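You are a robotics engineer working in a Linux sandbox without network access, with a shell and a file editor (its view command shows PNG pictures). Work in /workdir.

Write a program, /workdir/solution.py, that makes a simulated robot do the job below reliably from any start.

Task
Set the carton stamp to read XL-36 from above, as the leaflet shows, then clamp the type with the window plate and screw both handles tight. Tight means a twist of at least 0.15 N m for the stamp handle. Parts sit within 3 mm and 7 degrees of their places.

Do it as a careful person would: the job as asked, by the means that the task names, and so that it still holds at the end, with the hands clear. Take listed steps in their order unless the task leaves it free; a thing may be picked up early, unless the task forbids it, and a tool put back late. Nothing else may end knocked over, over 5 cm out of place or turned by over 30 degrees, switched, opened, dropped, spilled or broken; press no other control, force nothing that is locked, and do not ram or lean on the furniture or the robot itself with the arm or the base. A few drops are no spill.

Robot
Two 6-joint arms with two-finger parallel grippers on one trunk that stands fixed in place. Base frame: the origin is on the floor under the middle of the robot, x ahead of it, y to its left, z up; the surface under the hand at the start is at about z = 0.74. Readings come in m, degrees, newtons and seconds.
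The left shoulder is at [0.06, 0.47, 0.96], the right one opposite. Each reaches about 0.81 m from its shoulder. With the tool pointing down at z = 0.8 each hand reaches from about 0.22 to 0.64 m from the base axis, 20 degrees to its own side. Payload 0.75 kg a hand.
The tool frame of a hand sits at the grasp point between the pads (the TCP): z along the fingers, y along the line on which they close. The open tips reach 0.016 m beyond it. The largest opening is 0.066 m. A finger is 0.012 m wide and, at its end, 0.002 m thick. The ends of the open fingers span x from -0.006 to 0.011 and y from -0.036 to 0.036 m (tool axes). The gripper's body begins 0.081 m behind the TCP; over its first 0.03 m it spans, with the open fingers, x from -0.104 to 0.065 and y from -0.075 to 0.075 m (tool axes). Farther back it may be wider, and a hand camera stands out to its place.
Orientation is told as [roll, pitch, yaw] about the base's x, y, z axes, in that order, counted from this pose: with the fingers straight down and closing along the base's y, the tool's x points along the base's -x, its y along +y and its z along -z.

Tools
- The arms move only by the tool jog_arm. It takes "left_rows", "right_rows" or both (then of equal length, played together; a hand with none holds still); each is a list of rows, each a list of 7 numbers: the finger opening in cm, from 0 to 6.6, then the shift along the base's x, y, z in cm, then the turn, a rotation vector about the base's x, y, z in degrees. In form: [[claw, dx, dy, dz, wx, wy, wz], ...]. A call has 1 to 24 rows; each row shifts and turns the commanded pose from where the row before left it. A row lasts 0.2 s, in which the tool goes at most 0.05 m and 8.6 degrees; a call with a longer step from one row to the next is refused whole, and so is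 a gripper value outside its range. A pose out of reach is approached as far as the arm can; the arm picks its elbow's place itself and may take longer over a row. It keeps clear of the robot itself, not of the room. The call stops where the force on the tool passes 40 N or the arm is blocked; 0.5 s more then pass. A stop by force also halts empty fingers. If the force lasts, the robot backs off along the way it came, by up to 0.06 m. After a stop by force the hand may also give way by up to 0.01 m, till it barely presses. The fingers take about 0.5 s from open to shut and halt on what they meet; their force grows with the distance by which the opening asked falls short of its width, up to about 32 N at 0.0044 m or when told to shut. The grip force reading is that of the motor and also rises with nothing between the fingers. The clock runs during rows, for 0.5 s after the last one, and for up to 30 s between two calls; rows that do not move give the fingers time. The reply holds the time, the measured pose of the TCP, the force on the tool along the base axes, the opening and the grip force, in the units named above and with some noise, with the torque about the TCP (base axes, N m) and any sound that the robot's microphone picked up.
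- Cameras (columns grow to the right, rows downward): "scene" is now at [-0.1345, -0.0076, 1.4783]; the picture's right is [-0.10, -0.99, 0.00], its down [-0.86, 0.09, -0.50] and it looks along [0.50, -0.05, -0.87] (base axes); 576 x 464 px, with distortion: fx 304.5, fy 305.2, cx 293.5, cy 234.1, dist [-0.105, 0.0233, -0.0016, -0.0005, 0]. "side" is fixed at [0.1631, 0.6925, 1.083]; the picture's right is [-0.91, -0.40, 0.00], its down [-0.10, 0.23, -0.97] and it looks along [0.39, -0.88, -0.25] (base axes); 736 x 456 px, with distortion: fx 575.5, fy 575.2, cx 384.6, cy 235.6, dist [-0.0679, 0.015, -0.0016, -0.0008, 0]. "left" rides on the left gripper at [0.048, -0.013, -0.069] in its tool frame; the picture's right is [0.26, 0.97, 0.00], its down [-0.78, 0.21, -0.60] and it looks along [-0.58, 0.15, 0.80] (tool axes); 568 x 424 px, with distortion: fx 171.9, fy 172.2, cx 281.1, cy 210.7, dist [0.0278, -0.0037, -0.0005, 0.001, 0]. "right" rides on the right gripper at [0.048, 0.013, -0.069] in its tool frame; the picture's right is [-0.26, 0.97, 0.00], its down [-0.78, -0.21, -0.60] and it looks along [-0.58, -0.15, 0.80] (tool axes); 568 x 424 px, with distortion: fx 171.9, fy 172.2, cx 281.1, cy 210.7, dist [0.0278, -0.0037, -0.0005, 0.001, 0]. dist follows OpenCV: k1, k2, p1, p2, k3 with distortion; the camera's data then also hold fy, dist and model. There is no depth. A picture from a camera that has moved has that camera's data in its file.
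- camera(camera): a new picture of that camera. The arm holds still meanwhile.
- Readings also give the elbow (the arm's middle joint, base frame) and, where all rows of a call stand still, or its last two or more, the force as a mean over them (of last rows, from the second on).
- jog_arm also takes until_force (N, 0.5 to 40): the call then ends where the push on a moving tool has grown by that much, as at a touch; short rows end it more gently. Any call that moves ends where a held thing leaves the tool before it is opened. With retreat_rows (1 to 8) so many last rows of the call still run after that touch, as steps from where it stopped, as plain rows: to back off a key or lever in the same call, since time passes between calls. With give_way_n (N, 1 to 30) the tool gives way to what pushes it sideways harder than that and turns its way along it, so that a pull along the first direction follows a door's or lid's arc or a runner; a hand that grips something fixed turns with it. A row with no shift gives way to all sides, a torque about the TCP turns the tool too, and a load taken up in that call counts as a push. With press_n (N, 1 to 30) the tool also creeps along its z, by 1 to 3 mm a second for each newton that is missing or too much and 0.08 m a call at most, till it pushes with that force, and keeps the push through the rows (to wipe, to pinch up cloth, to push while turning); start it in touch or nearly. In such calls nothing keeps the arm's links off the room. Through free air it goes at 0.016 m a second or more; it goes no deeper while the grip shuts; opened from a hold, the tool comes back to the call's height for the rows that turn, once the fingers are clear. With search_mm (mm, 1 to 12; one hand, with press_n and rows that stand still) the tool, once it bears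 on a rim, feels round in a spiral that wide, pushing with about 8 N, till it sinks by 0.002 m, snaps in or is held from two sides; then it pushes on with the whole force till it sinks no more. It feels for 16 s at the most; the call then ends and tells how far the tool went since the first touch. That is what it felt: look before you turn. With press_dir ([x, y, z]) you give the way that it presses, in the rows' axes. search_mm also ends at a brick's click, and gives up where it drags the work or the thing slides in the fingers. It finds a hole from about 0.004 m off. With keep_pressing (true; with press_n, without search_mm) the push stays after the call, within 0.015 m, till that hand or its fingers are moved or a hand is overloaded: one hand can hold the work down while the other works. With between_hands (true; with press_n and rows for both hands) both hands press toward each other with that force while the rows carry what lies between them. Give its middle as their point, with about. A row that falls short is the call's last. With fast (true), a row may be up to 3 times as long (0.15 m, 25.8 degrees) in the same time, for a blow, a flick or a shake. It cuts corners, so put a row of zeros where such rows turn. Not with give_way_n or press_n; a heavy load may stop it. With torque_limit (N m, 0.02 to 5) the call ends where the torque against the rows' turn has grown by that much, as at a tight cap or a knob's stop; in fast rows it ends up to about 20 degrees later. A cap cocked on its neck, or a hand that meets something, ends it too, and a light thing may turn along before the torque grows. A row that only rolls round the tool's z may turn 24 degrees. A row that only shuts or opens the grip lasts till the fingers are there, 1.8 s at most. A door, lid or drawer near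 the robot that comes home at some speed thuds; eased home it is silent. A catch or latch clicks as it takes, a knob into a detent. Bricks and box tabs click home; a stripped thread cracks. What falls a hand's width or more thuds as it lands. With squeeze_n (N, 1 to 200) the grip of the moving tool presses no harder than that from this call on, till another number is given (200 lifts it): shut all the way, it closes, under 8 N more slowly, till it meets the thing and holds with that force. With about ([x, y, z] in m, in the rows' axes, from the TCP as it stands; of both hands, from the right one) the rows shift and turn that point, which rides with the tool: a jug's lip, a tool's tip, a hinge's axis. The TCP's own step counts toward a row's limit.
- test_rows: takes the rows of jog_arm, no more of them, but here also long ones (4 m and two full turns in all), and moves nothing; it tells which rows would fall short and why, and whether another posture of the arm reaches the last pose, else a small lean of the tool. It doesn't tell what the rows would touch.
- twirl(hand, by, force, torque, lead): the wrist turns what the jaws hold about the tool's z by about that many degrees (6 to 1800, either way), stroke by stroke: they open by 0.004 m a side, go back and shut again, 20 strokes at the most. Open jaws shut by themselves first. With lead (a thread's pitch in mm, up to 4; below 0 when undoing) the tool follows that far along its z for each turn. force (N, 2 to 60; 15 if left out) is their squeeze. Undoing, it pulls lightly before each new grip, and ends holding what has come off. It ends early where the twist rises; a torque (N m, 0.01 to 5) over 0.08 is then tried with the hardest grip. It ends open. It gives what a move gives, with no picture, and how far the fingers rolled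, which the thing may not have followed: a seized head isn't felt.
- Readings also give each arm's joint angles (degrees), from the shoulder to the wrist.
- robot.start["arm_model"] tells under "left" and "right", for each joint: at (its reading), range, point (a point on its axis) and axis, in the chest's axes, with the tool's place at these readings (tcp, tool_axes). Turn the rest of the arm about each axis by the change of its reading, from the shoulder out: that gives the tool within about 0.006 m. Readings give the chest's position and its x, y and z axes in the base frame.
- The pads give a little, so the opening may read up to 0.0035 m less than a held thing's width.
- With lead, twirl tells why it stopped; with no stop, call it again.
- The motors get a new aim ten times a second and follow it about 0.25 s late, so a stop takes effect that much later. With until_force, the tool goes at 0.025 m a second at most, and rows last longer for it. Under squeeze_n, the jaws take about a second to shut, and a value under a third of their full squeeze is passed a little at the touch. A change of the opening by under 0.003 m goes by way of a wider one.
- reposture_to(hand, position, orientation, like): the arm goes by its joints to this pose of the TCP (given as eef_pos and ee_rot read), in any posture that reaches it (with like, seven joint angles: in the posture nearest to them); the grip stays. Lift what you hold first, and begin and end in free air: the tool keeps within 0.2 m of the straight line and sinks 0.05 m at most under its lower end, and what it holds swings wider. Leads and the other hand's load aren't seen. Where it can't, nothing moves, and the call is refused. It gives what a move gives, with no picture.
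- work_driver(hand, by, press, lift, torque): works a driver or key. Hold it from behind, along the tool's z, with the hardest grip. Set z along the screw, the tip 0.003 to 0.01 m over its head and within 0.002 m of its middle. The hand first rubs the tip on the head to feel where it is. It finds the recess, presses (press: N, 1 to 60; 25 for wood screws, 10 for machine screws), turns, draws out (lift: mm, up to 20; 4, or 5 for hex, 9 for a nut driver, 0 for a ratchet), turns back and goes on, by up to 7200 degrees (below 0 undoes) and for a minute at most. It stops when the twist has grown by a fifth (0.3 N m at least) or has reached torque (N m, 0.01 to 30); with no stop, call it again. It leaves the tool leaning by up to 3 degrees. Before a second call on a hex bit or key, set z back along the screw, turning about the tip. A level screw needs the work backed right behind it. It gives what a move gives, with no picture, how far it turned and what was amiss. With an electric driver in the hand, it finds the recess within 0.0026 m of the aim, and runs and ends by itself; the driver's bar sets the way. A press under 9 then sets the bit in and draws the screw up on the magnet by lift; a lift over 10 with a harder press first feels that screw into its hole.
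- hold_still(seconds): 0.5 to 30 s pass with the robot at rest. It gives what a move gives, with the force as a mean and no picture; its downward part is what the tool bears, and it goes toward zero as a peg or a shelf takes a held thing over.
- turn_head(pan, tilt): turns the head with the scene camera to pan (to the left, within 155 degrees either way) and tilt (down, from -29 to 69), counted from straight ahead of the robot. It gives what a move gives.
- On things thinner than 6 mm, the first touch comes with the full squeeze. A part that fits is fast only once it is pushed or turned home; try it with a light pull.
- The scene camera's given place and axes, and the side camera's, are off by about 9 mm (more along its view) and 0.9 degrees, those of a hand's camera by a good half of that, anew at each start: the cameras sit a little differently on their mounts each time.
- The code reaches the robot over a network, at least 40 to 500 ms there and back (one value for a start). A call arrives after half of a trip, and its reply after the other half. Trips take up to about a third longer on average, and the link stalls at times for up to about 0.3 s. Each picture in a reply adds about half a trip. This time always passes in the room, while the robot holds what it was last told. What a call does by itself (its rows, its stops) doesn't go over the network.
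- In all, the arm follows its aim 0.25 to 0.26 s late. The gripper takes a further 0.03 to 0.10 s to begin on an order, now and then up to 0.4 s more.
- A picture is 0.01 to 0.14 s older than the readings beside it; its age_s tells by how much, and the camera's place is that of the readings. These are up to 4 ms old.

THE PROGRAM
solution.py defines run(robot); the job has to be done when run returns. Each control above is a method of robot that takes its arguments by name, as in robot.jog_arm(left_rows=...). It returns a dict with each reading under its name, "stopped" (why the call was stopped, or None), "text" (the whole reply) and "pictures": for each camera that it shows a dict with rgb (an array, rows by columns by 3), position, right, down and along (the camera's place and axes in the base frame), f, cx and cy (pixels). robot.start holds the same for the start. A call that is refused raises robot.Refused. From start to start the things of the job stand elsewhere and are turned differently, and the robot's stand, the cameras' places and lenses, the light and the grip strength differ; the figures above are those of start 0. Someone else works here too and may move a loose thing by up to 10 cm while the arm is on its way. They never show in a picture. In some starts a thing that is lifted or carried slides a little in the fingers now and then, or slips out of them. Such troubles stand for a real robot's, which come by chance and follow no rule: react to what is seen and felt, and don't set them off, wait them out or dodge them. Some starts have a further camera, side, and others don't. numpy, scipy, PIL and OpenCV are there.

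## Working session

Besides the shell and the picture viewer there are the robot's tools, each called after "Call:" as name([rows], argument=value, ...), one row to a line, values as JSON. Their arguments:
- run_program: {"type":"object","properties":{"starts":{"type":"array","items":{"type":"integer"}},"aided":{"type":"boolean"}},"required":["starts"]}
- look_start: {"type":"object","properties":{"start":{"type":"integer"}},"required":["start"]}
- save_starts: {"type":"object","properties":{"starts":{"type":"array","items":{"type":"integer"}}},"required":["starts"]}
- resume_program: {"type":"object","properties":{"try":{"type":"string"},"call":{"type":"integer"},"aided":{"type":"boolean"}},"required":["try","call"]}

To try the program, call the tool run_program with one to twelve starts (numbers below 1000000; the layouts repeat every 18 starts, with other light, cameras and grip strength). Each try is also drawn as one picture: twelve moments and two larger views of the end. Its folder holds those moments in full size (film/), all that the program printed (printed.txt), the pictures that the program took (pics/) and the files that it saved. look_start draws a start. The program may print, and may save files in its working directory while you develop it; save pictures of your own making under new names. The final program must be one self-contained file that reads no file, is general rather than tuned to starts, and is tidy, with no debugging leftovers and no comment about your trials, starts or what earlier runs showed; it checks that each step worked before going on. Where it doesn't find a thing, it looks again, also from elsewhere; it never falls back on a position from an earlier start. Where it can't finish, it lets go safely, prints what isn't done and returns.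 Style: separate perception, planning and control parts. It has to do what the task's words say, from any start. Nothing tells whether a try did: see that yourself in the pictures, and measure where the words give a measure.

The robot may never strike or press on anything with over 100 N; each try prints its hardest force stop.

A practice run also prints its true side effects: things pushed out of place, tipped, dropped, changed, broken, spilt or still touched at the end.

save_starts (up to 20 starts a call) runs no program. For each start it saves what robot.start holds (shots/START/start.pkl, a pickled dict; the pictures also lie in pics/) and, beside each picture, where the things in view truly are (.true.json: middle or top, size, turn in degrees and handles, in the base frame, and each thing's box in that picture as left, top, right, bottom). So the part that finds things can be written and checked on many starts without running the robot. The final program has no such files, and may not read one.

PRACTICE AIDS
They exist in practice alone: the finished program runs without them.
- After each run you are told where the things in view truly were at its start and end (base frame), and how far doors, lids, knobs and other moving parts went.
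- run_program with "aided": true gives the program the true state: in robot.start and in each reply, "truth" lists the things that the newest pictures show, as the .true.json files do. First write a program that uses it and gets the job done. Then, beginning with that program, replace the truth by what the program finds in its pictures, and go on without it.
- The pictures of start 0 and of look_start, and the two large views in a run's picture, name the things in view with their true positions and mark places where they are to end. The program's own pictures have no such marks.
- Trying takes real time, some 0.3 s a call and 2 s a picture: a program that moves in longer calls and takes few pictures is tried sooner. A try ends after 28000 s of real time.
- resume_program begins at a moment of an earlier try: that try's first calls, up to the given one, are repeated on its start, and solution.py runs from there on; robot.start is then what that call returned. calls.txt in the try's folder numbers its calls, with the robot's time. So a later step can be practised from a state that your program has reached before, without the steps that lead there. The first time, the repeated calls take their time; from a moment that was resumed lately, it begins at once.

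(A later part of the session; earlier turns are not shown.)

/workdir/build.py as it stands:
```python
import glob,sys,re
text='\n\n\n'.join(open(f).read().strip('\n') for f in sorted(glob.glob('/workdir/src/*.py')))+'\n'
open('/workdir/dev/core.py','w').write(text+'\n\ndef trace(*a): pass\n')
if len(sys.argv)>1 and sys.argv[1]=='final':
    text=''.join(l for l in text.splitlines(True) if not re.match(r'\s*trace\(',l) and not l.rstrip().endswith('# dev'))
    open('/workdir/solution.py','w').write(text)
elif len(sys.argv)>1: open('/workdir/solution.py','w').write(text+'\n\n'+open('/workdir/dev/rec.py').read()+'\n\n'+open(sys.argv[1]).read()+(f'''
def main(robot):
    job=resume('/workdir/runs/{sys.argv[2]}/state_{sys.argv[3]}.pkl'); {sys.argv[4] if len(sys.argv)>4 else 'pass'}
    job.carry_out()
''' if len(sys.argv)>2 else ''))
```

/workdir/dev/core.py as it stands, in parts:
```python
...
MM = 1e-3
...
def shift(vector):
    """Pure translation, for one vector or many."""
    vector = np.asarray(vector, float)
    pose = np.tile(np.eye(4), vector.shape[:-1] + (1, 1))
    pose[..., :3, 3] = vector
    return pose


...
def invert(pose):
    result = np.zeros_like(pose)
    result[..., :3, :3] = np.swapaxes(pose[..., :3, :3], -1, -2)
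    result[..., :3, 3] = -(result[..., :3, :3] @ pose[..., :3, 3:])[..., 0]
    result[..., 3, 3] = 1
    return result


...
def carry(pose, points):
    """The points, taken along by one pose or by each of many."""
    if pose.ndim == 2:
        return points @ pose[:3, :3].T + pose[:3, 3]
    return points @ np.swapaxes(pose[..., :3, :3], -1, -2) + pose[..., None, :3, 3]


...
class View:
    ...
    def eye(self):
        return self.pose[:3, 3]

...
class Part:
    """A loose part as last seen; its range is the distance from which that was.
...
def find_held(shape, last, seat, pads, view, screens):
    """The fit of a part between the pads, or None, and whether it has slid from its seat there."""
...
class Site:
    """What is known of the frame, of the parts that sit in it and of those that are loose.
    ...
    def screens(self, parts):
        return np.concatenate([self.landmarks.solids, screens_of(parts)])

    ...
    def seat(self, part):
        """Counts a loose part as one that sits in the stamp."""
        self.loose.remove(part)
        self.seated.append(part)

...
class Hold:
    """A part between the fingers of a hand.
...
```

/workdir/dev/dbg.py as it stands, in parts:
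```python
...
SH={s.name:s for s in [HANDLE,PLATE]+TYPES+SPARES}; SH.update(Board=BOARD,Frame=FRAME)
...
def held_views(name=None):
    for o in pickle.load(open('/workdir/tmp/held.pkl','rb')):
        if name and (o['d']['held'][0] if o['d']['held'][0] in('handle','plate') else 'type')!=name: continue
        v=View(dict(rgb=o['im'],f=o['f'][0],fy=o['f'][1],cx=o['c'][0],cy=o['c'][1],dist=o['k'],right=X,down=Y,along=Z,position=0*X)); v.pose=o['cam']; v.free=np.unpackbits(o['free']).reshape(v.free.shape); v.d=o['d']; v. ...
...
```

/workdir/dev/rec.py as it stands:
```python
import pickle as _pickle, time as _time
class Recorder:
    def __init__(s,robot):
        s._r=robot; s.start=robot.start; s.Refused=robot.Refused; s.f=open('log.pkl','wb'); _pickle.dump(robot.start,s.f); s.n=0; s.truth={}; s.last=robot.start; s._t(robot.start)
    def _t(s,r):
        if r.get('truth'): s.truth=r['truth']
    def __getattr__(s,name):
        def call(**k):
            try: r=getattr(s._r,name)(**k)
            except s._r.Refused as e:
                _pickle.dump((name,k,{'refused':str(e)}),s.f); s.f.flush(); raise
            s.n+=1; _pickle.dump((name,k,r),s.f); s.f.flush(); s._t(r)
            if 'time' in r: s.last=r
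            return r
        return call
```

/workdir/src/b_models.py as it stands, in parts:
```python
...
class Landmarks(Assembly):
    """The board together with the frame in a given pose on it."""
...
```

```bash
cd /workdir; cat src/g_control.py; cat src/d_parts.py
```

```text
# ======================================================================================
# Control: the soft arms
# ======================================================================================

class Arm:
    """Moves one arm, making up for the sag and the friction of its joints."""

    SAG = np.array([0, 0.15, 0.15, 0.55, 0.55, 0]) * DEG
    FRICTION = np.array([0.06, 0.15, 0.34, 0.12, 0.12, 0.1]) * DEG
    FRICTION_PER_LOAD = np.array([0, 0.085, 0, 0, 0, 0]) * DEG
    EASE = np.array([1, 0.65, 0.7, 1, 1, 1])
    ROLL_FRICTION = 0.05
    ROWS_PER_CALL = 24
    FULL_SQUEEZE = 200

    def __init__(self, robot, name):
        self.robot, self.name = robot, name
        sign = 1 if name == "right" else -1
        self.chain, self.hand = Chain(sign), Hand(sign)
        start = robot.start
        self.shoulder = shift(np.round(start["chest position"], 3) + start["arm_model"][name]["point"][1])
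        self.mount = invert(self._tool_read(start)) @ View(start["pictures"][name]).stated
        self.calibration = self.command = None
        self.lean, self.bias, self.adrift = np.zeros(6), np.zeros(6), False
        self.aperture = WIDEST_OPENING
        self._read(start)

    def _tool_read(self, reply):
        tool = shift(reply[f"{self.name}_eef_pos"])
        tool[:3, :3] = Rotation.from_euler("xyz", reply[f"{self.name}_ee_rot"], degrees=True).as_matrix()
        return tool @ DOWN

    def _read(self, reply):
        joints = np.delete(reply[f"{self.name}_joint angles"], 2) * DEG
        miss = reply[f"{self.name}_eef_pos"] - (self.shoulder @ self.chain.tool(joints))[:3, 3]
        self.joints = joints + np.linalg.pinv(self.chain.jacobian(joints, np.zeros(3))[:3], 0.05) @ miss
        self.opening = reply[f"{self.name}_width"]
        self.reply = reply

    @property
    def tool(self):
        return self.calibration.tool(self.joints)

    def _friction(self, joints):
        return self.FRICTION + self.FRICTION_PER_LOAD * abs(self.chain.loads(joints))

    def _aim(self, joints, lean):
        """The command, in the base frame, under which the joints come to rest at these angles."""
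        aim = joints + self.bias - self.SAG * self.chain.loads(joints) + lean * self._friction(joints)
        return self.shoulder @ self.chain.tool(aim)

    def reposture(self, joints):
        """Goes to the posture in free air; afterwards the command is known again."""
        self.bias, self.lean, self.adrift = np.zeros(6), np.zeros(6), False
        self.command = self._aim(joints, self.lean)
        orientation = Rotation.from_matrix((self.command @ DOWN)[:3, :3]).as_euler("xyz", degrees=True)
        self._read(self.robot.reposture_to(
            hand=self.name, position=self.command[:3, 3].tolist(), orientation=orientation.tolist(),
            like=np.insert(joints / DEG, 2, 0).tolist()))

    def _send(self, aims, **options):
        """Takes the command through the aims, a row each; tells why it stopped early, if so."""
        rows = []
        for aim in aims:
            step = gap(aim, self.command) / spreads(10, 1)
            count = 1 + int(max(np.linalg.norm(step[:3]) / 4.9, np.linalg.norm(step[3:]) / 8.5))
            rows += [[100 * self.aperture] + (step / count).tolist()] * count
            self.command = aim
        for first in range(0, len(rows), self.ROWS_PER_CALL):
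            self._read(self.robot.jog_arm(
                **{f"{self.name}_rows": rows[first:first + self.ROWS_PER_CALL]}, **options))
            if self.reply["stopped"]:
                self.command, self.adrift = self._aim(self.joints, 0 * self.lean), True
                return self.reply["stopped"]
        return None

    def go(self, postures, free=True):
        """Goes through the postures, a row each. In free air it learns from what is left over."""
        motions = np.diff(np.vstack([self.joints, postures]), axis=0)
        leans = []
        for motion in motions:
            self.lean = np.where(abs(motion) > 0.005 * DEG, np.sign(motion), self.lean)
            leans.append(self.lean)
        self.lean = np.clip(self.lean, -self.EASE, self.EASE)
        stopped = self._send(self._aim(np.vstack([self.joints, postures, postures[-1], postures[-1]]),
                                       np.array([leans[0]] + leans + [leans[-1], self.lean])))
        if stopped:
            raise Trouble(f"the {self.name} arm stopped: {stopped}")
        if free:
            self.bias = np.clip(self.bias + 0.7 * (postures[-1] - self.joints), -2 * DEG, 2 * DEG)

    def relax(self):
        """Stops pressing on whatever the hand touches."""
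        self.lean = np.zeros(6)
        self.go(self.joints[None], free=False)

    def glide(self, goal, speed=0.1, free=True):
        """Goes to the goal in a straight line."""
        self.go(paced(self.chain, straight(self, self.tool, goal), speed), free)

    def travel(self, path, speed=0.2):
        """Goes along a path that ends in free air."""
        self.bias *= 0.5
        self.go(paced(self.chain, path, speed))
        if self.adrift:
            self.reposture(path[-1])

    def settle(self, goal, point, spread, rounds=8):
        """Creeps up on the goal until the pose at a point of the tool is about within the spread.

        The stiffer joints move only when that is worth their uncertainty.
        """
        for tolerance in 1.15 ** np.arange(rounds):
            miss = gap(goal, self.tool, carry(self.tool, point)) / spread
            if abs(miss).max() <= tolerance:
                return
            slope = self.calibration.jacobian(self.joints, point) / spread[:, None]
            if abs(np.linalg.lstsq(slope, miss, rcond=1e-6)[0]).max() > 8 * DEG:
                raise Trouble(f"the {self.name} hand does not get to its place")
            options = []
            for used in itertools.product((0, 1), repeat=3):
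                step = np.linalg.lstsq(slope * (used + (1, 1, 1)), miss, rcond=1e-6)[0] * (used + (1, 1, 1))
                doubt = (step != 0) * (0.03 * DEG + 0.25 * self._friction(self.joints) * (step * self.lean <= 0))
                options.append((((slope @ step - miss) ** 2).sum() + ((slope * doubt) ** 2).sum(), tuple(step)))
            self.go((self.joints + min(options)[1])[None])

    def grip(self, aperture, squeeze=FULL_SQUEEZE):
        """Opens or shuts the fingers with the arm at rest."""
        self.aperture = aperture
        self._send([self.command], squeeze_n=squeeze)

    def twist(self, before):
        """The clockwise twist about the vertical that the hand gives, having come from a posture."""
        roll = -self._tool_read(self.reply)[:3, 2] @ self.reply[f"{self.name}_torque"]
        rolled = np.clip(self.chain.sign * (self.joints - before)[5] / DEG, -1, 1)
        return (roll - self.ROLL_FRICTION * rolled) / -self.tool[2, 2]

    def picture(self):
        """A view from the hand's camera with the fingers marked; the joints are read from it."""
        view = View(self.robot.camera(camera=self.name)["pictures"][self.name])
        tool = invert(self.shoulder) @ view.stated @ invert(self.mount)
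        miss = gap(tool, self.chain.tool(self.joints))
        self.joints = self.joints + np.linalg.pinv(self.chain.jacobian(self.joints, np.zeros(3)), 0.02) @ miss
        return view


class Hold:
    """A part between the fingers of a hand.

    Its seat is the grasp as the fingers set it when they shut, or as its last slip left it.
    """

    PADS = np.array([4, 0, 9]) * MM

    def __init__(self, arm, shape, grasp, shut, width):
        """The fingers were meant to shut in the one grasp and did so in the other; they centre the part."""
        self.arm, self.shape, self.width = arm, shape, width
        across = gap(invert(grasp) @ shut, np.eye(4), self.PADS) * (1, 0, 1, 0, 1, 0)
        self.grasp = self.seat = grasp @ nudge(np.eye(4), across, self.PADS)
        self.seen = self.slid = False

    @property
    def part(self):
        return Part(self.shape, self.arm.tool @ invert(self.grasp))

    @property
    def firm(self):
        return self.arm.opening > 0.6 * min(self.width, TYPES[2].width)

    def measure(self, view, screens):
        """Finds out from a view of the hand's camera how the part sits, if it is seen."""
        tool = view.pose @ invert(self.arm.calibration.mount)
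        fit, slid = find_held(self.shape, self.part.pose, tool @ invert(self.seat), tool @ shift(self.PADS),
                              view, screens)
        self.seen = fit is not None
        if fit:
            self.grasp = invert(fit.pose) @ self.arm.tool
        if slid:
            self.seat, self.slid = invert(fit.pose) @ tool, True

    def move(self, pose, speed=0.04, free=True):
        self.arm.glide(pose @ self.grasp, speed, free)

    def settle(self, pose, spread, rounds=8):
        """Brings the origin of the part to the pose, as exactly as the joints allow."""
        self.arm.settle(pose @ self.grasp, invert(self.grasp)[:3, 3], spread, rounds)
# ======================================================================================
# Perception: finding the parts
# ======================================================================================

NEAR = 0.2
FIRM_SEAT = spreads((1, 0.7, 1), (1, 1.3, 1))


class Part:
    """A loose part as last seen; its range is the distance from which that was.

    It is askew if it leans on another thing or lies on top of one.
    """

    def __init__(self, shape, pose, seen_from=np.inf, askew=False):
        self.shape, self.pose, self.range, self.askew = shape, pose, seen_from, askew
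        self.inspected = self.visited = False

    @property
    def centre(self):
        return carry(self.pose, self.shape.centre)

    @property
    def pieces(self):
        return [carry(self.pose, piece) for piece in self.shape.pieces]

    def lies_at(self, pose, slack):
        """Whether it is within the slack of a pose, or of one that looks the same."""
        misses = carry(pose @ spin(Z, self.shape.turns), self.shape.corners) - carry(self.pose, self.shape.corners)
        return np.linalg.norm(misses, axis=-1).max(1).min() < slack

    @property
    def stands(self):
        return self.pose[2, 2] > np.cos(12 * DEG) and not self.askew


def screens_of(parts, margin=0.0):
    """The solids with which these parts hide what is behind them."""
    return np.concatenate([NO_SOLIDS] + [placed(part.shape.solids, part.pose, margin) for part in parts])


def backdrop(tones, mask, blur):
    """The prevailing colour round each pixel among those of the mask."""
    size = tones.shape[1::-1]
    small = (size[0] // 4, size[1] // 4)
    tones = cv2.resize(tones, small, interpolation=cv2.INTER_AREA)
    mask = cv2.resize(mask.astype(np.float32), small, interpolation=cv2.INTER_AREA) > 0.99
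    level = np.median(tones[mask], axis=0) if mask.any() else np.zeros(3)
    for tolerance in (0.4, 0.2, 0.15):
        miss = tones - level
        oddness = (miss.mean(-1) / tolerance) ** 2 + (3 * (miss[..., 0] - miss[..., 2]) / tolerance) ** 2
        weights = (mask / (1 + oddness) ** 2).astype(np.float32)
        level = level + (cv2.GaussianBlur((miss * weights[..., None]).astype(np.float32), (0, 0), blur / 4)
                         / (cv2.GaussianBlur(weights, (0, 0), blur / 4)[..., None] + 0.01))
    return cv2.resize(level.astype(np.float32), size)


class Evidence:
    """How much each spot of a view looks like a type, a handle or the plate, from -1 to 1.

    The maps belong to a camera in the same place that looks straight down. Colours are judged
    against the board or the table round them; spots that show known things count 0.
    """

    SIZE, FOCAL = 640, 160

    def __init__(self, view, landmarks, known):
        self.view, self.landmarks = view, landmarks
        self.screens = np.concatenate([landmarks.solids, screens_of(known)])
        self.props = self.screens[1:]
        self.plan = View({"rgb": np.zeros((self.SIZE, self.SIZE, 3)), "f": self.FOCAL, "cx": self.SIZE / 2,
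                          "cy": self.SIZE / 2, "position": view.eye, "right": -Y, "down": -X, "along": -Z})
        rows, columns = (self.SIZE / 2 - np.mgrid[:self.SIZE, :self.SIZE]) / self.FOCAL
        floor = view.eye + view.eye[2] * np.dstack([rows, columns, 0 * rows - 1])
        self.plan.free = (view.shows(floor) & BOARD.near(floor)).astype(np.uint8)
        self.plan.free[[0, -1]] = self.plan.free[:, [0, -1]] = 0
        hidden = BOARD.lookalikes + [carry(landmarks.frame, FRAME.mouth)]
        for piece in hidden + [piece for part in known for piece in part.pieces]:
            self.plan.paint(self.plan.free, self.plan.local(piece), 2)
        tones = np.log(cv2.GaussianBlur(sample(view.image, view.project(floor)), (0, 0), 0.7) + 3)
        on_board, blur = BOARD.covers(floor), self.FOCAL * 0.04 / max(view.eye[2], 0.1)
        contrast = tones - sum(mask[..., None] * backdrop(tones, mask * self.plan.free, blur)
                               for mask in (on_board, ~on_board))
        red, green, blue = np.moveaxis(contrast, -1, 0)
        light = contrast.mean(-1)
        unlike_frame = (np.where(on_board, 0.8, 0.55) - blue + red) / 0.12
        ramps = {"dark": [(-light - 0.3) / 0.15, unlike_frame,
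                          (blue - red - np.where(on_board, 0.11, 0.08)) / 0.06 + (-light - 0.8).clip(0) / 0.12],
                 "orange": [(red - blue - np.where(on_board, 0.1, 0.3)) / 0.06,
                            (red - green - np.where(on_board, 0.035, 0.1)) / 0.025],
                 "grey": [np.where(on_board, blue - red - 0.11, light - 0.25) / 0.06, (light + 0.5) / 0.1,
                          unlike_frame]}
        red_rubber = (red - green - (green - blue).clip(0) - 0.4) / 0.15
        ramps["dark"] = [np.maximum(ramp, red_rubber) for ramp in ramps["dark"]]
        ramps["orange"].append(-red_rubber)
        self.maps = {colour: (np.min(ramp, 0).clip(-1, 1) * self.plan.free).astype(np.float32)
                     for colour, ramp in ramps.items()}
        for piece in BOARD.wooden:
            self.plan.paint(self.maps["orange"], self.plan.local(piece), 2)
        self.patches = {colour: image.clip(0) for colour, image in self.maps.items()}

    def _pixels(self, points):
        offsets = points - self.plan.eye
        return self.SIZE / 2 + self.FOCAL * offsets[..., 1::-1] / np.minimum(offsets[..., 2:], -0.02)

    def _scale(self, point):
        """Pixels to a metre at the height of the point."""
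        return self.FOCAL / max(self.plan.eye[2] - point[2], 0.02)

    def _stamp(self, shape, pose):
        """The look of a part, 1 on its body and -1 on its sign, and the pixel of its middle."""
        outlines = [self._pixels(carry(pose, piece)) for piece in shape.seen_pieces]
        corner = np.floor(np.vstack(outlines).min(0)) - 1
        size = (np.vstack(outlines).max(0) - corner).astype(int) + 3
        fine = np.full(2 * size[::-1], 100, np.uint8)

        def fixed(pixels):
            return (16 * (2 * (pixels - corner) + 0.5)).astype(np.int32)
< truncated lines 305-311 >
...                                            / (self.plan.eye - top)[2])
            cv2.polylines(fine, [fixed(self._pixels(carry(pose, stroke))) for stroke in shape.strokes],
                          False, 0, max(1, round(thickness - 1)), shift=4)
        stamp = cv2.resize(fine, tuple(size), interpolation=cv2.INTER_AREA).astype(np.float32) / 100 - 1
        return stamp, corner + (size - 1) / 2

    def _slide(self, shape, pose, reach):
        """The best agreement that a level shift within the reach gives, and the shifted pose."""
        stamp, middle = self._stamp(shape, pose)
        centre = carry(pose, shape.centre)
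        steps = round(reach * self._scale(centre))
        size = np.add(stamp.shape[::-1], 2 * steps)
        window = cv2.getRectSubPix(self.maps[shape.colour], tuple(size), tuple(middle))
        _, agreement, _, (column, row) = cv2.minMaxLoc(cv2.matchTemplate(window, stamp, cv2.TM_CCORR))
        return agreement, shift(np.array([steps - row, steps - column, 0]) / self._scale(centre)) @ pose

    def _sinking(self, shape, pose):
        """How deep a part in this pose would lie in what supports it; negative if it floats."""
        points = carry(pose, shape.skin)
        points -= 2.5 * MM * unit((points - carry(pose, shape.centre)) * (1, 1, 0))
        return (self.landmarks.support(points) - points[:, 2]).max()

    def rate(self, shape, pose):
        """The agreement with a part, the same as a share, and the share of the part that is in sight."""
        stamp, middle = self._stamp(shape, pose)
        colours = cv2.getRectSubPix(self.maps[shape.colour], stamp.shape[::-1], tuple(middle))
        agreement, seen = (stamp * colours).sum(), abs(stamp)[colours != 0].sum()
        return agreement, agreement / (seen + 1), seen / (abs(stamp).sum() + 1)

    def erase(self, part):
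        """Leaves the spots of a part out from now on; others may lean on it."""
        self.props = np.concatenate([self.props, screens_of([part])])
        for piece in part.pieces:
            for image in (*self.maps.values(), *self.patches.values()):
                self.plan.paint(image, self.plan.local(piece), 3)

    def pass_over(self, colour, spot):
        """Leaves a spot out of the search for further patches."""
        cv2.circle(self.patches[colour], self._pixels(spot).astype(int), round(16 * MM * self._scale(spot)), 0, -1)

    def blob(self, colour):
        """The place of the largest patch of a colour that is left; or None."""
        height = 0.012
        scale = self._scale(height * Z)
        filled = cv2.morphologyEx(self.patches[colour], cv2.MORPH_CLOSE, np.ones((1 + round(6 * MM * scale),) * 2))
        _, strength, _, pixel = cv2.minMaxLoc(cv2.GaussianBlur(filled, (0, 0), 7 * MM * scale))
        return self.plan.on_level(pixel, height)[0] if strength > 0.4 else None

    def _propped(self, shape, pose):
        """Whether a part in this pose would touch another thing and lie neither in it nor in the ground."""
        points = carry(pose, shape.skin)
        sunk = (BOARD.ground(points) - points[:, 2]).max()
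        return abs(distances(self.props, points).min()) < 4 * MM and sunk < 4 * MM

    def confirm(self, shape, pose, askew):
        """The merit of a part that rests near this pose, and the part; 0 and None if it is not there."""
        spread = spreads(5, 8) if askew else spreads((4, 4, 0.3), (0.3, 0.3, 8))
        fit = Fit(shape, pose, [self.view], spread, (4, 3, 2, 1.5) if askew else (3, 2, 1.5), self.screens,
                  carry(pose, shape.centre))
        agreement, share, in_sight = self.rate(shape, fit.pose)
        borne = self._propped(shape, fit.pose) if askew else abs(self._sinking(shape, fit.pose)) < 3 * MM
        if not (share > 0.3 and in_sight > 0.3 and fit.share > (0.6 if shape is PLATE or askew else 0.42) and borne):
            return 0, None
        distance = np.linalg.norm(self.view.eye - carry(fit.pose, shape.centre))
        return agreement * fit.share ** 2, Part(shape, fit.pose, distance, askew)

    def _resting(self, shapes, standing, spot, reach):
        """The likeliest (shape, pose) pairs for a part that rests level on a spot."""
        guesses = []
        for level in np.unique(self.landmarks.support(spot + np.mgrid[-4:5, -4:5, 0:1].reshape(3, -1).T * reach / 4)):
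            foot = self.plan.on_level(self._pixels(spot), level + 0.012)[0] - 0.012 * Z
            for shape in shapes:
                for rest, yaws in zip(shape.rests[:1 if shape in standing else None], shape.yaws):
                    agreement, pose = max((self._slide(shape, shift(foot) @ spin(Z, yaw) @ rest, reach)
                                           for yaw in yaws), key=SCORE)
                    if self._sinking(shape, pose) > -3 * MM:
                        guesses.append((agreement, shape, pose))
        most = max([guess[0] for guess in guesses], default=0)
        return [(shape, pose) for agreement, shape, pose in guesses if agreement > 0.4 * most > 0]

    def _leaning(self, shapes, spot, reach):
        """The likeliest (shape, pose) pairs for a part that may be turned in any way on a spot."""
        middle = shift(self.plan.on_level(self._pixels(spot), 22 * MM)[0])
        halves = np.arange(24).reshape(2, 12) * 15 * DEG
        guesses = [max((self._slide(shape, middle @ spin(Z, yaw) @ leaning, reach) + (shape,) for yaw in yaws),
                       key=SCORE) for shape in shapes for leaning in shape.leanings for yaws in halves]
        ways = np.vstack([np.r_[2 * MM * unit(self.view.eye - spot), 0 * Z], np.eye(6)[3:] * DEG])
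        for agreement, pose, shape in sorted(guesses, key=SCORE)[-40:]:
            for size, way in itertools.product((5, -5, 2.5, -2.5), ways):
                trial = self._slide(shape, nudge(pose, size * way, carry(pose, shape.centre)), 4 * MM)
                agreement, pose = max((agreement, pose), trial, key=SCORE)
            yield shape, pose

    def recognise(self, shapes, standing, spot, upset):
        """The part that explains a patch best, or None.

        The standing shapes are not tried lying; the others are tried askew too if things have been upset.
        """
        reach = 80 * MM if PLATE in shapes else 16 * MM
        finds = [self.confirm(shape, pose, False) for shape, pose in self._resting(shapes, standing, spot, reach)]
        merit, part = max(finds, key=SCORE, default=(0, None))
        close = np.linalg.norm(self.view.eye - spot) < 1.3 * NEAR
        if upset and close and distances(self.props, spot).min() < reach + 20 * MM:
            fallen = [shape for shape in shapes if shape not in standing]
            finds = [self.confirm(shape, pose, True) for shape, pose in self._leaning(fallen, spot, reach)]
            _, part = max([(1.4 * merit, part)] + finds, key=SCORE)
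        return part


def find_held(shape, last, seat, pads, view, screens):
    """The fit of a part between the pads, or None, and whether it has slid from its seat there."""
    axes = np.kron(np.eye(2), pads[:3, :3])

    def best_of(poses, spread, girths=(1,)):
        doubt = axes @ np.diag(spread ** 2) @ axes.T
        return max((Fit(Unglared(shape, girth), pose, [view], doubt, (4, 3, 2, 1.5), screens, pads[:3, 3], seat)
                    for pose in poses for girth in girths), key=lambda fit: fit.merit)

    def moved(xs, zs, turns):
        return [nudge(seat, axes @ (spreads(1, 1) * (x, 0, z, 0, turn, 0)), pads[:3, 3])
                for x, z, turn in itertools.product(xs, zs, turns)]

    still = best_of([last], FIRM_SEAT)
    if still.share < 0.85:
        still = best_of([still.pose] + moved((-2, 0, 2), (-2, 2), (-3, 3)), FIRM_SEAT,
                        (1, 0.975, 0.95) if shape is HANDLE else (1,))
    best = still
    for poses, spread in ((moved([0], range(4, 25, 4), [0]), FIRM_SEAT + spreads((0, 0, 15), 0)),
                          (moved((-5, 0, 5), (-2, 4, 10), (-14, 0, 14)), spreads((5, 1, 8), (4, 12, 6)))):
        if best.share < 0.75:
            fit = best_of(poses, spread)
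            far = np.linalg.norm(gap(fit.pose, seat, pads[:3, 3]) / spreads(6, 5)) > 1
            best = fit if far and fit.share > 0.75 and fit.merit > best.merit + 15 else best
    trace("held", shape.name, "%.2f/%d %.2f/%d" % (still.share, still.matched, best.share, best.matched), axes.T @ gap(best.pose, seat, pads[:3, 3]) / spreads(1, 1), best is not still)
    return best if best.share > 0.5 else None, best is not still


def find_seated(part, view, screens):
    """The fit of a part that was put at its pose in the stamp; or None."""
    fits = [Fit(Unglared(part.shape), shift(step * Y) @ part.pose, [view], spreads((1, 3, 1), 1.2),
                (4, 3, 2, 1.5), screens, part.centre, part.pose) for step in (0,) + both(3 * MM)]
    best = max(fits, key=lambda fit: fit.merit)
    trace("seated", part.shape.name, "%.2f/%d" % (best.share, best.matched), gap(best.pose, part.pose, part.centre) / spreads(1, 1))
    return best if best.share > 0.55 and best.matched > 12 else None


class Site:
    """What is known of the frame, of the parts that sit in it and of those that are loose.

    Its upsets count the mishaps of the present step: after one, parts may lie askew, and after
    several the frame may have been nudged. It also wanders under the strokes that turn the handles.
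    """

    def __init__(self, board):
        self.room = np.concatenate([BOARD.surroundings, placed(ROOM, invert(board))])
        self.landmarks = Landmarks(np.eye(4))
        self.loose, self.seated = [], []
        self.upsets, self.wanders = 0, False

    @property
    def frame(self):
        return self.landmarks.frame

    def solids(self, without=None):
        return np.concatenate([self.room, self.landmarks.solids] + [
            placed(part.shape.bulk, part.pose) for part in self.loose + self.seated if part is not without])

    def screens(self, parts):
        return np.concatenate([self.landmarks.solids, screens_of(parts)])

    def move_frame(self, pose):
        """Takes the frame, with all that sits in it, to be at this pose on the board."""
        motion, self.landmarks = levelled(pose) @ invert(self.frame), Landmarks(levelled(pose))
        for part in self.seated:
            part.pose = motion @ part.pose

    def seat(self, part):
        """Counts a loose part as one that sits in the stamp."""
        self.loose.remove(part)
        self.seated.append(part)

    def handle_on(self, stud):
        """The handle on the stud with this y in the frame; or None."""
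        return next((part for part in self.seated if part.shape is HANDLE
                     and carry(invert(self.frame), part.centre)[1] * stud > 0), None)

    def _stamp(self):
        """The frame with what sits in it, as one thing; parts that are in doubt only hide some of it."""
        def members(inspected):
            return [(Unglared(HANDLE) if part.shape is HANDLE else part.shape, invert(self.frame) @ part.pose)
                    for part in self.seated if part.inspected == inspected]

        return Assembly([(FRAME, np.eye(4))] + members(True), members(False))

    def track_frame(self, view, held):
        """Follows the frame where a view shows that it has moved; slight moves count if there is cause."""
        wary, stamp = self.upsets > 1 or self.wanders, self._stamp()
        screens = np.concatenate([BOARD.solids, screens_of(self.loose + held, HALO)])

        def best_from(poses, doubt=3.0, reaches=(3, 2, 1.5)):
            spread = spreads((doubt, doubt, 0.1), (0.05, 0.05, 0.7 * doubt))
            return max((Fit(stamp, pose, [view], spread, reaches, screens) for pose in poses),
                       key=lambda fit: fit.merit)

        still = best_from([self.frame], 0.1, (2, 1.5))
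        if still.share > (0.85 if wary else 0.45) or still.expected < 22:
            return
        fit = best_from([self.frame])
        if fit.share < 0.7:
            fit = best_from([fit.pose] + scan_level(stamp, self.frame, view, screens))
        if fit.share < 0.45:
            fit = best_from([fit.pose] + scan_level(stamp, spot_frame(view, both(0.28), both(0.33), 0), view, screens))
        trace("frame", "%.2f/%d %.2f/%d" % (still.share, still.matched, fit.share, fit.matched), gap(fit.pose, self.frame)[[0, 1, 5]] / (MM, MM, DEG))
        far = abs(gap(fit.pose, self.frame) / spreads(7.5, 5)).max() > 1
        sound = fit.matched > 40 + 0.37 * fit.expected and fit.merit > still.merit + 20 + 0.05 * fit.expected
        if sound and (wary or far):
            self.move_frame(fit.pose)

    def update(self, view, held=()):
        """Checks the loose parts that a view shows and adds those that are new in it."""
        evidence = Evidence(view, self.landmarks, self.seated + list(held))
        doubtful = []
        for part in sorted(self.loose, key=lambda part: np.linalg.norm(part.centre - view.eye)):
            distance, in_sight = np.linalg.norm(part.centre - view.eye), evidence.rate(part.shape, part.pose)[2]
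            if in_sight > 0.3 and distance < max(1.3 * part.range, 0.3):
                _, seen = evidence.confirm(part.shape, part.pose, part.askew)
                if not seen or (distance < 0.8 * part.range > 0.8 * NEAR):
                    doubtful.append((part, in_sight))
                    continue
                if distance < max(1.3 * part.range, NEAR):
                    part.pose, part.range = seen.pose, min(part.range, distance)
            evidence.erase(part)
        found = self._discover(evidence, [part for part, _ in doubtful])
        for part, in_sight in doubtful:
            replaced = any(np.linalg.norm(new.centre - part.centre) < 14 * MM for new in found)
            _, share, left = evidence.rate(part.shape, part.pose)
            if replaced or (share < 0 and left > 0.25) or any(new.shape is part.shape is PLATE for new in found):
                self.loose.remove(part)
        self.loose += found

    def _discover(self, evidence, doubtful):
        sure = [part for part in self.loose + self.seated if part not in doubtful]
        standing = SPARES + [part.shape for part in sure if part.stands and part.inspected and part.shape in TYPES]
        found = []
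        for shapes in (TYPES + SPARES, [HANDLE], [PLATE]):
            spots = [part.centre for part in doubtful if part.shape in shapes]
            for _ in range(0 if any(part.shape is PLATE is shapes[0] for part in sure) else 8):
                spot = spots.pop(0) if spots else evidence.blob(shapes[0].colour)
                if spot is None:
                    break
                part = evidence.recognise(shapes, standing, spot, self.upsets > 0)
                if part and all(np.linalg.norm(part.centre - other.centre) > 11 * MM for other in sure + found):
                    found.append(part)
                    evidence.erase(part)
                evidence.pass_over(shapes[0].colour, spot)
        return found
```

```bash
cd /workdir; cat tmp/h10.py; cat dev/t.py; cat dev/inj.py; cat dev/dbg.py | head -80
```

```text
import sys,collections; sys.path.insert(0,'/workdir/dev')
from dbg import *
np.set_printoptions(precision=1)
E=[]
for v in held_views('handle'):
    if not v.o['first']: continue
    n,p=v.d['held']; s=SH[n]; c=carry(p,s.centre)
    tool=v.pose@invert(v.d['mount']); seat=tool@invert(v.d['tool'])@p; pads=tool@shift(Hold.PADS)
    site=Site(np.eye(4)); site.landmarks=Landmarks(v.d['frame']); scr=site.screens([Part(SH[a],b) for a,b in v.d['seated']])
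    f,slid=find_held(s,p,seat,pads,v,scr); true=pads[:3,:3].T@(v.o['true']-c)/MM
    e=pads[:3,:3].T@(carry(f.pose,s.centre)-v.o['true'])/MM if f else None
    if slid or f is None or np.linalg.norm(e)>2.5: print(v.o['run'][4:],v.o['i'],true,slid,f and '%.2f'%f.share,e)
    else: E.append(e)
print(len(E),np.mean(E,0),np.std(E,0))
# tracing tail: trace() goes to trace.txt, views to views.pkl, job state to state_N.pkl
np.set_printoptions(precision=1,suppress=True,linewidth=220)
import os as _os, traceback as _tb
_R=None; _F=open('trace.txt','w'); _V=[]; _J=[]; _t0=_time.time()
def trace(tag,*a):
    if tag=='look':
        v,arm=a[:2]; h=_J[0].cell.hold; site=_J[0].cell.site
        _V.append(dict(n=_R.n,pose=v.pose,tool=arm.tool,opening=arm.opening,mount=arm.calibration.mount,ok=a[2],frame=site.frame,held=h and (h.shape.name,h.part.pose),loose=[(p.shape.name,p.pose,p.range) for p in site.loose],seated=[(p.shape.name,p.pose) for p in site.seated]))
        _pickle.dump(_V,open('views.pkl','wb')); a=(len(_V)-1,arm.name[0])+a[2:]
    if tag in('step','move','mishap'): save_state()
    print(f"{_R.n:4d} {_R.last['time']:5.0f} {tag}",*[np.round(x,1) if isinstance(x,(float,np.floating)) else x for x in a],file=_F,flush=True)
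_SH={s.name:s for s in [HANDLE,PLATE]+TYPES+SPARES}; _SH.update(Board=BOARD,Frame=FRAME)
_CL=('Assembly','Job','Workcell','Arm','Chain','Calibration','Site','Part','Hold','Landmarks','Outline')
class _P(_pickle.Pickler):
    def persistent_id(s,o):
        if o is _R: return 'robot'
        if o is _R.Refused: return 'refused'
        if isinstance(o,Shape): return 'shape'+o.name
        if o is BOARD or o is FRAME: return 'shape'+type(o).__name__
        if isinstance(o,Hand): return 'hand%d'%(o is _J[0].cell.arms[1].hand)
        if isinstance(o,dict) and 'pictures' in o: return 'reply'
        if o is Trouble: return 'trouble'
class _U(_pickle.Unpickler):
    def persistent_load(s,k): return _R if k=='robot' else Trouble if k=='trouble' else _R.Refused if k=='refused' else _R.start if k=='reply' else Hand(1 if k=='hand1' else -1) if k[:4]=='hand' else _SH[k[5:]]
    def find_class(s,m,n): return globals()[n] if n in _CL else super().find_class(m,n)
def save_state():
    import sys,types
    m=sys.modules.setdefault(Job.__module__,types.ModuleType(Job.__module__))
    for k in _CL: setattr(m,k,globals()[k])
    _P(open(f'state_{_R.n}.pkl','wb')).dump(_J[0])
_run=run; _init=Job.__init__
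def _job_init(s,robot): _init(s,robot); _J.append(s)
Job.__init__=_job_init
def resume(path):
    job=_U(open(path,'rb')).load(); _J.append(job); return job
def run(robot):
    global _R
    _R=Recorder(robot)
    try: (main if 'main' in globals() else _run)(_R)
    except Exception: print(_tb.format_exc()[-900:]); print(_tb.format_exc(),file=_F,flush=True)
    L=open('trace.txt').read().splitlines()
    print('calls',_R.n,'sim',_R.last['time'],'real %.0f'%(_time.time()-_t0),'mishaps',[l[11:70] for l in L if ' mishap ' in l])
# dev only: emulates a part leaving the fingers, to practise the recovery
_G=None; _PLAN={}; _SEEN={}
def _jog(s,**k):
    global _G
    call=Recorder.__getattr__(s,'jog_arm')
    if _G is None:
        _G=np.random.default_rng(int(np.asarray(s.start['pictures']['scene']['rgb']).sum()))
        for name in INJECT(_G): _PLAN[name]=int(_G.choice([0,1,1,1,2]))
        trace('inject plan',_PLAN)
    h=_J[0].cell.hold
    key=next(x for x in k if x.endswith('_rows')); rows=k[key]
    if h is None or h.shape.name not in _PLAN or len(rows)<5: return call(**k)
    _PLAN[h.shape.name]-=1
    if _PLAN[h.shape.name]>=0: return call(**k)
    del _PLAN[h.shape.name]
    cut=int(_G.integers(2,len(rows)-1)); r=call(**{key:rows[:cut]})
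    call(**{key:[[min(100*h.arm.opening+1.6,6.6),0,0,0,0,0,0]]*3})
    r=dict(call(**{key:[[0,0,0,0,0,0,0]]})); r['stopped']='(emulated slip)'
    h.arm._read(r); trace('INJECTED',h.shape.name,h.part.centre/MM)
    return r
Recorder.jog_arm=_jog
def INJECT(g): return [str(g.choice(['X','L','-','3','6'])),str(g.choice(['plate','plate','handle']))]
import sys; sys.path.insert(0,'/workdir/dev')
import pickle, time
from core import *
import core
np.set_printoptions(precision=2,suppress=True,linewidth=200)
def canvas(v,z=2,gamma=0.75): return cv2.resize((255*(v.image[...,::-1]/255)**gamma).astype(np.uint8),None,fx=z,fy=z,interpolation=cv2.INTER_CUBIC)
def overlay(im,v,shape,pose,z=2,col=(0,255,0),screens=()):
    eye=carry(invert(pose),v.eye); o=shape.outline(eye); o=o[~screened(shape.solids,eye,o.points)]; P=carry(pose,o.points); P=P[v.shows(P)]; P=P[~screened(screens,v.eye,P)]
    for u in (v.project(P)+.5)*z-.5: cv2.circle(im,tuple(int(round(a*8)) for a in u),5,col,-1,cv2.LINE_AA,3)
    return im
def sheet(ims,n,path='/workdir/tmp/a.png',scale=1):
    h=max(i.shape[0] for i in ims); w=max(i.shape[1] for i in ims); ims=[cv2.copyMakeBorder(i,0,h-i.shape[0],0,w-i.shape[1],0) for i in ims]
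    ims+= [0*ims[0]]*((-len(ims))%n); o=np.vstack([np.hstack(ims[i:i+n]) for i in range(0,len(ims),n)])
    cv2.imwrite(path,o if scale==1 else cv2.resize(o,None,fx=scale,fy=scale,interpolation=cv2.INTER_AREA))
def tool_read(r,h):
    T=shift(r[h+'_eef_pos']); T[:3,:3]=Rotation.from_euler('xyz',r[h+'_ee_rot'],degrees=True).as_matrix()@np.diag([-1.,1,-1]); return T
def load(run):
    import glob
    f=open(glob.glob(f'/workdir/runs/{run.rstrip("/")}{"" if run.endswith("/") else "*"}/log.pkl')[0],'rb'); out=[]
    try:
        while True: out.append(pickle.load(f))
    except (EOFError,pickle.UnpicklingError): pass
    return out[0],out[1:]
def views(run):
    import glob
    st,log=load(run); out=[]
    for d in pickle.load(open(glob.glob(f'/workdir/runs/{run.rstrip("/")}{"" if run.endswith("/") else "*"}/views.pkl')[0],'rb')):
        log2=[l for l in log if 'refused' not in l[2]]
        n,k,r=log2[d['n']-1]; v=View(r['pictures'][k['camera']]); v.pose=d['pose']; v.d=d; v.truth=r.get('truth'); v.hand=Hand(1 if k['camera']=='right' else -1)
        v.cover([carry(invert(d['mount']),p) for p in v.hand.in_sight(d['opening'])]); out.append(v)
    return st,out
def crop(v,p,half=50,z=4,gamma=.75):
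    u=v.project(np.array(p)); im=cv2.getRectSubPix(v.image,(2*half,2*half),tuple(u)); return cv2.resize((255*(im[...,::-1]/255)**gamma).astype(np.uint8),None,fx=z,fy=z,interpolation=cv2.INTER_CUBIC)
class FakeRobot:
    def __init__(s,st): s.start=st
def replay(run):
    """yields (name, arm, view, d) with joints as read"""
    import glob
    st,log=load(run); log=[l for l in log if 'refused' not in l[2]]; arms={n:Arm(FakeRobot(st),n) for n in('left','right')}
    D={d['n']:d for d in pickle.load(open(glob.glob(f'/workdir/runs/{run.rstrip("/")}{"" if run.endswith("/") else "*"}/views.pkl')[0],'rb'))}
    for i,(n,k,r) in enumerate(log):
        if 'time' in r:
            for a in arms.values(): a._read(r)
        if n=='camera' and k['camera']=='scene' and arms['left'].calibration is None:
            B=find_board(View(r['pictures']['scene']))
            for a in arms.values(): a.calibration=Calibration(a.chain,invert(B)@a.shoulder,a.mount)
        elif n=='camera' and k['camera'] in arms:
            a=arms[k['camera']]; a.robot.camera=lambda camera:r; v=a.picture(); v.d=D.get(i+1,{}); yield a,v
def survey():
    for run,L in pickle.load(open('/workdir/tmp/survey.pkl','rb')).items():
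        for im,f,c,k,pose,free,d in L:
            v=View(dict(rgb=im,f=f[0],fy=f[1],cx=c[0],cy=c[1],dist=k,right=X,down=Y,along=Z,position=0*X)); v.pose=pose; v.free=free; v.d=d; v.run=run; yield v
NAMES={'letter x type':0,'letter l type':1,'dash type':2,'figure three type':3,'figure six type':4}
def shape_of(name): return TYPES[NAMES[name]] if name in NAMES else PLATE if 'plate' in name else HANDLE
def crop_overlay(v,shape,pose,p,half=45,z=3,col=(0,255,0)):
    im=crop(v,p,half,z); u0=v.project(np.array(p)); eye=carry(invert(pose),v.eye); o=shape.outline(eye); o=o[~screened(shape.solids,eye,o.points)]
    for u in (v.project(carry(pose,o.points))-u0+half)*z-.5: cv2.circle(im,tuple(int(round(a*8)) for a in u),4,col,-1,cv2.LINE_AA,3)
    return im
SH={s.name:s for s in [HANDLE,PLATE]+TYPES+SPARES}; SH.update(Board=BOARD,Frame=FRAME)
def state(run,n):
    import glob
    d=sorted(glob.glob(f'/workdir/runs/{run}*'))[0]; st=pickle.load(open(d+'/log.pkl','rb')); R=FakeRobot(st); R.Refused=KeyError
    class U(pickle.Unpickler):
        def persistent_load(s,k): return R if k=='robot' else Trouble if k=='trouble' else KeyError if k=='refused' else st if k=='reply' else Hand(1 if k=='hand1' else -1) if k[:4]=='hand' else SH[k[5:]]
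        def find_class(s,m,n): return getattr(core,n) if hasattr(core,n) and not m.startswith(('numpy','builtins','functools')) else super().find_class(m,n)
    return U(open(f'{d}/state_{n}.pkl','rb')).load()
def show(run,idx,n=3,z=1.1):
    V=views(run)[1]; ims=[]
    for i in idx:
        v=V[i]; d=v.d; im=canvas(v,z); parts=[Part(SH[a],p) for a,p in d['seated']]+[Part(SH[a],p) for a,p,_ in d['loose']]+([Part(SH[d['held'][0]],d['held'][1])] if d['held'] else [])
        scr=np.concatenate([BOARD.solids,screens_of(parts)]); overlay(im,v,FRAME,d['frame'],z,screens=scr)
        for p in parts: overlay(im,v,p.shape,p.pose,z,(0,0,255),scr)
        cv2.putText(im,f"{i} n{d['n']}",(5,18),0,.6,(0,255,255),2); ims.append(im)
    sheet(ims,n)
def handle_views():
    for o in pickle.load(open('/workdir/tmp/handles.pkl','rb')):
        v=View(dict(rgb=o['im'],f=o['f'][0],fy=o['f'][1],cx=o['c'][0],cy=o['c'][1],dist=o['k'],right=X,down=Y,along=Z,position=0*X)); v.pose=o['cam']; v.free=o['free']; v.d=o['d']; v.o=o; yield v
def held_views(name=None):
    for o in pickle.load(open('/workdir/tmp/held.pkl','rb')):
        if name and (o['d']['held'][0] if o['d']['held'][0] in('handle','plate') else 'type')!=name: continue
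```

```bash
cd /workdir; python build.py; cat > tmp/h11.py <<'E'
import sys,collections; sys.path.insert(0,'/workdir/dev')
from dbg import *
np.set_printoptions(precision=1)
R=[]
for v in held_views('handle'):
    if not v.o['first']: continue
    n,p=v.d['held']; s=SH[n]; c=carry(p,s.centre)
    tool=v.pose@invert(v.d['mount']); seat=tool@invert(v.d['tool'])@p; pads=tool@shift(Hold.PADS)
    site=Site(np.eye(4)); site.landmarks=Landmarks(v.d['frame']); scr=site.screens([Part(SH[a],b) for a,b in v.d['seated']])
    f,slid=find_held(s,p,seat,pads,v,scr); true=pads[:3,:3].T@(v.o['true']-c)/MM
    if f is None: print('none',v.o['run'],v.o['i']); continue
    A=pads[:3,:3].T
    R.append((np.linalg.norm(true),v.o['run'][4:],v.o['i'],true,slid,f.share,A@(carry(f.pose,s.centre)-carry(seat,s.centre))/MM,A@(f.pose[:3,3]-seat[:3,3])/MM))
R.sort(key=lambda r:-r[0])
for r in R[:12]: print('%.1f'%r[0],*r[1:5],'%.2f'%r[5],r[6],r[7])
print()
rest=sorted(R[12:],key=lambda r:-np.linalg.norm(r[6]))
for r in rest[:8]: print('%.1f'%r[0],*r[1:5],'%.2f'%r[5],r[6],r[7])
print(len(R))
E
python tmp/h11.py
```

```text
6.0 start200 56 [1.  0.4 5.9] False 0.93 [2.1 0.5 0.8] [1.9 1.  0.9]
4.3 start313 112 [-1.4  0.6  4.1] False 0.90 [-0.2  0.4  0.5] [-0.7  0.6  0.7]
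4.3 start195 52 [0.7 0.1 4.2] False 0.78 [0.7 0.5 0.8] [0.6 0.6 0.9]
4.3 start309 56 [ 0.8 -0.   4.2] False 0.98 [1.8 0.1 0.5] [1.8 0.4 0.5]
3.4 start302 80 [-0.2  0.9  3.3] False 0.94 [-1.2  0.5 -1.4] [-1.3  0.4 -1.5]
3.4 start313 162 [0.8 0.4 3.3] False 0.91 [1.8 0.2 2.3] [1.2 0.3 2.6]
3.0 start11 51 [-2.8  1.   0. ] False 0.96 [-0.6  0.3  0.2] [-0.8  0.6  0.3]
2.9 start313 92 [ 2.8  0.8 -0.6] False 0.96 [ 1.8  1.2 -0.2] [ 2.2  1.8 -0.4]
2.9 start8 56 [ 1.9 -1.9 -1.1] False 0.95 [ 1.3 -1.5  0.6] [ 1.3 -1.7  0.6]
2.2 start200 62 [0.  0.6 2.1] False 0.88 [0.2 0.2 0.4] [0.1 0.4 0.5]
2.1 start313 170 [ 1.4  0.2 -1.6] False 0.93 [ 0.5  0.1 -0.2] [ 0.6  0.2 -0.3]
2.1 start309 65 [-1.6  0.2  1.4] False 1.00 [-1.3  0.2  0.6] [-1.5  0.2  0.8]

1.8 start302 62 [ 1.7 -0.6 -0.5] False 0.54 [ 2.3 -0.9 -0.1] [ 2.8 -1.3 -0.4]
1.7 start7 57 [ 0.1 -1.7  0. ] False 0.96 [ 0.7 -2.1 -0.1] [ 0.4 -2.5  0. ]
2.0 start17 68 [-0.8  1.8  0.3] False 0.91 [-0.9  1.4  0.2] [-0.8  1.8  0.1]
1.2 start314 67 [ 0.8 -0.5  0.7] False 1.00 [1.6 0.2 0.2] [1.6 0.2 0.2]
1.9 start194 55 [-1.2  0.1 -1.5] False 0.84 [-1.2 -0.8 -0.5] [-1.5 -1.1 -0.4]
1.3 start300 60 [-0.5 -1.1  0.5] False 1.00 [ 0.6 -0.  -1.2] [ 0.7 -0.  -1.1]
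2.1 start306 76 [ 2.  -0.6  0.1] False 0.90 [1.2 0.2 0.4] [1.1 0.3 0.4]
1.3 start195 56 [-0.2  1.2 -0.3] False 0.87 [-0.9  0.9  0.2] [-0.7  1.1  0.1]
113
```

```bash
cd /workdir; grep -h " held handle" runs/029*/trace.txt runs/032*/trace.txt runs/030*/trace.txt | sed 's/.*\[//; s/\]//' > tmp/x.txt; python - <<'E'
import numpy as np
R=[l.split() for l in open('/workdir/tmp/x.txt')]
A=np.array([[float(x) for x in r[:6]] for r in R if r[6]=='False'])
print(len(A),np.percentile(A[:,0],[1,5,25,50,75,90,95,99]).round(1),(A[:,0]>1.7).mean(),(A[:,0]>2).mean())
E
grep -A12 -m1 "fitting the left" runs/032_start309/trace.txt | cut -c1-150; grep -n "held handle\|aligned\|lowered\|foot\|mishap\|handle down" runs/029_start200/trace.txt | tail -32 | cut -c1-150
```

```text
237 [-1.6 -1.  -0.6 -0.2  0.3  0.7  1.2  1.7] 0.008438818565400843 0.0
 243   478 step fitting the left handle
 245   481 look 54 r True [ 0.1  0.3  0.4 -0.   0.1  0. ]
 245   481 move handle right True [-127.1 -202.9   24.5] True [ 0. 70. 43.]
 247   487 look 55 r True [-0.2  0.6  0.4 -0.1 -0.  -0. ]
 250   493 at grasp [ 0.8  0.1 -0.6 -0.3  0.3 -0.3]
 251   494 gripped 29.8 32.0
 254   500 look 56 r True [-0.2  0.5 -0.2 -0.  -0.1 -0.1]
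 254   500 held handle 0.83/31 0.83/31 [ 1.4  0.   0.6 -0.7  0.3  0.3] False
 256   502 look 57 r True [-0.5  0.5 -0.3  0.  -0.1 -0.1]
 256   502 held handle 0.89/34 0.89/34 [ 1.4  0.1  0.8 -0.3 -0.   0.1] False
 259   507 aligned [-0.1 -0.2 -0.5 -0.1 -0.3  0.2]
 260   509 lowered [ 3.   3.1  2.   0.5 -0.8  0.1]
 261   509 frame 0.50/45 1.00/91 [ 0.5 -0.3  0. ]
119: 170   330 lowered [-0.8  0.1 -5.4  0.   0.1 -0.2]
122: 171   330 foot -5.4
137: 191   360 aligned [-0.4 -0.3 -0.9 -0.2  0.3 -0.2]
138: 192   362 lowered [ 0.4  0.2 -5.6 -0.1 -0.2  0.2]
141: 193   362 foot -5.1
155: 209   392 held handle 0.91/34 0.91/34 [-0.8  0.1  0.2 -0.  -0.3  0. ] False
157: 211   394 held handle 0.98/37 0.98/37 [-0.9  0.1  0.2  0.  -0.2 -0. ] False
158: 214   398 aligned [-0.3  0.1 -2.6 -0.1  0.2 -0.9]
159: 215   401 lowered [ 1.3  2.4 -0.5  0.5 -0.5  0.3]
161: 216   401 held handle 1.00/37 1.00/37 [-0.9  0.1  0.4 -0.  -0.3  0. ] False
162: 216   401 foot -0.3
163: 224   412 aligned [-0.9  0.8  0.2  0.3 -0.3  0.9]
164: 225   414 lowered [ 0.7  0.3 -4.3  0.  -0.  -0. ]
166: 226   414 held handle 1.00/37 1.00/37 [-0.8  0.1  0.4 -0.1 -0.1  0. ] False
167: 226   414 foot -4.4
168: 227   417 handle down [ 0.7  0.4 -0.5 -0.  -0.3 -0.2]
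180: 241   441 held handle 0.84/35 0.84/35 [ 1.8  0.4  0.7 -0.6 -0.3  0.3] False
183: 243   443 held handle 0.80/34 0.80/34 [ 1.6  0.5  0.6 -0.3  0.3  0.2] False
184: 251   454 aligned [ 0.9  1.   1.6 -0.   0.5 -1.4]
185: 252   457 lowered [ 6.   1.2  3.2  0.5 -1.2  0.3]
187: 253   457 held handle 0.65/28 0.90/36 [ 1.  -0.8 11.6  0.9  1.9 -0.3] True
188: 253   457 mishap the handle sits badly in the fingers
190: 256   463 held handle 0.85/37 0.85/37 [ 0.2  0.3 -0.2 -0.8  1.   0.4] False
200: 271   493 held handle 0.88/35 0.88/35 [ 0.2  0.2  0.4 -0.3 -0.2  0.2] False
203: 273   495 held handle 0.87/35 0.87/35 [ 0.4  0.3  0.3 -0.2 -0.5  0.1] False
204: 274   497 aligned [-0.1 -0.2 -0.6 -0.1 -0.4 -0.1]
205: 275   499 lowered [-0.7  0.1 -4.7  0.1  0.1 -0.3]
207: 276   499 held handle 0.77/30 0.77/30 [ 0.3  0.2  0.3  0.1  0.2 -0. ] False
208: 276   499 foot -4.4
209: 277   501 handle down [ 1.9 -0.3  1.5  0.  -0.5 -0.2]
213: 281   505 step screwing the left handle down
256: 376   740 step screwing the right handle down
```

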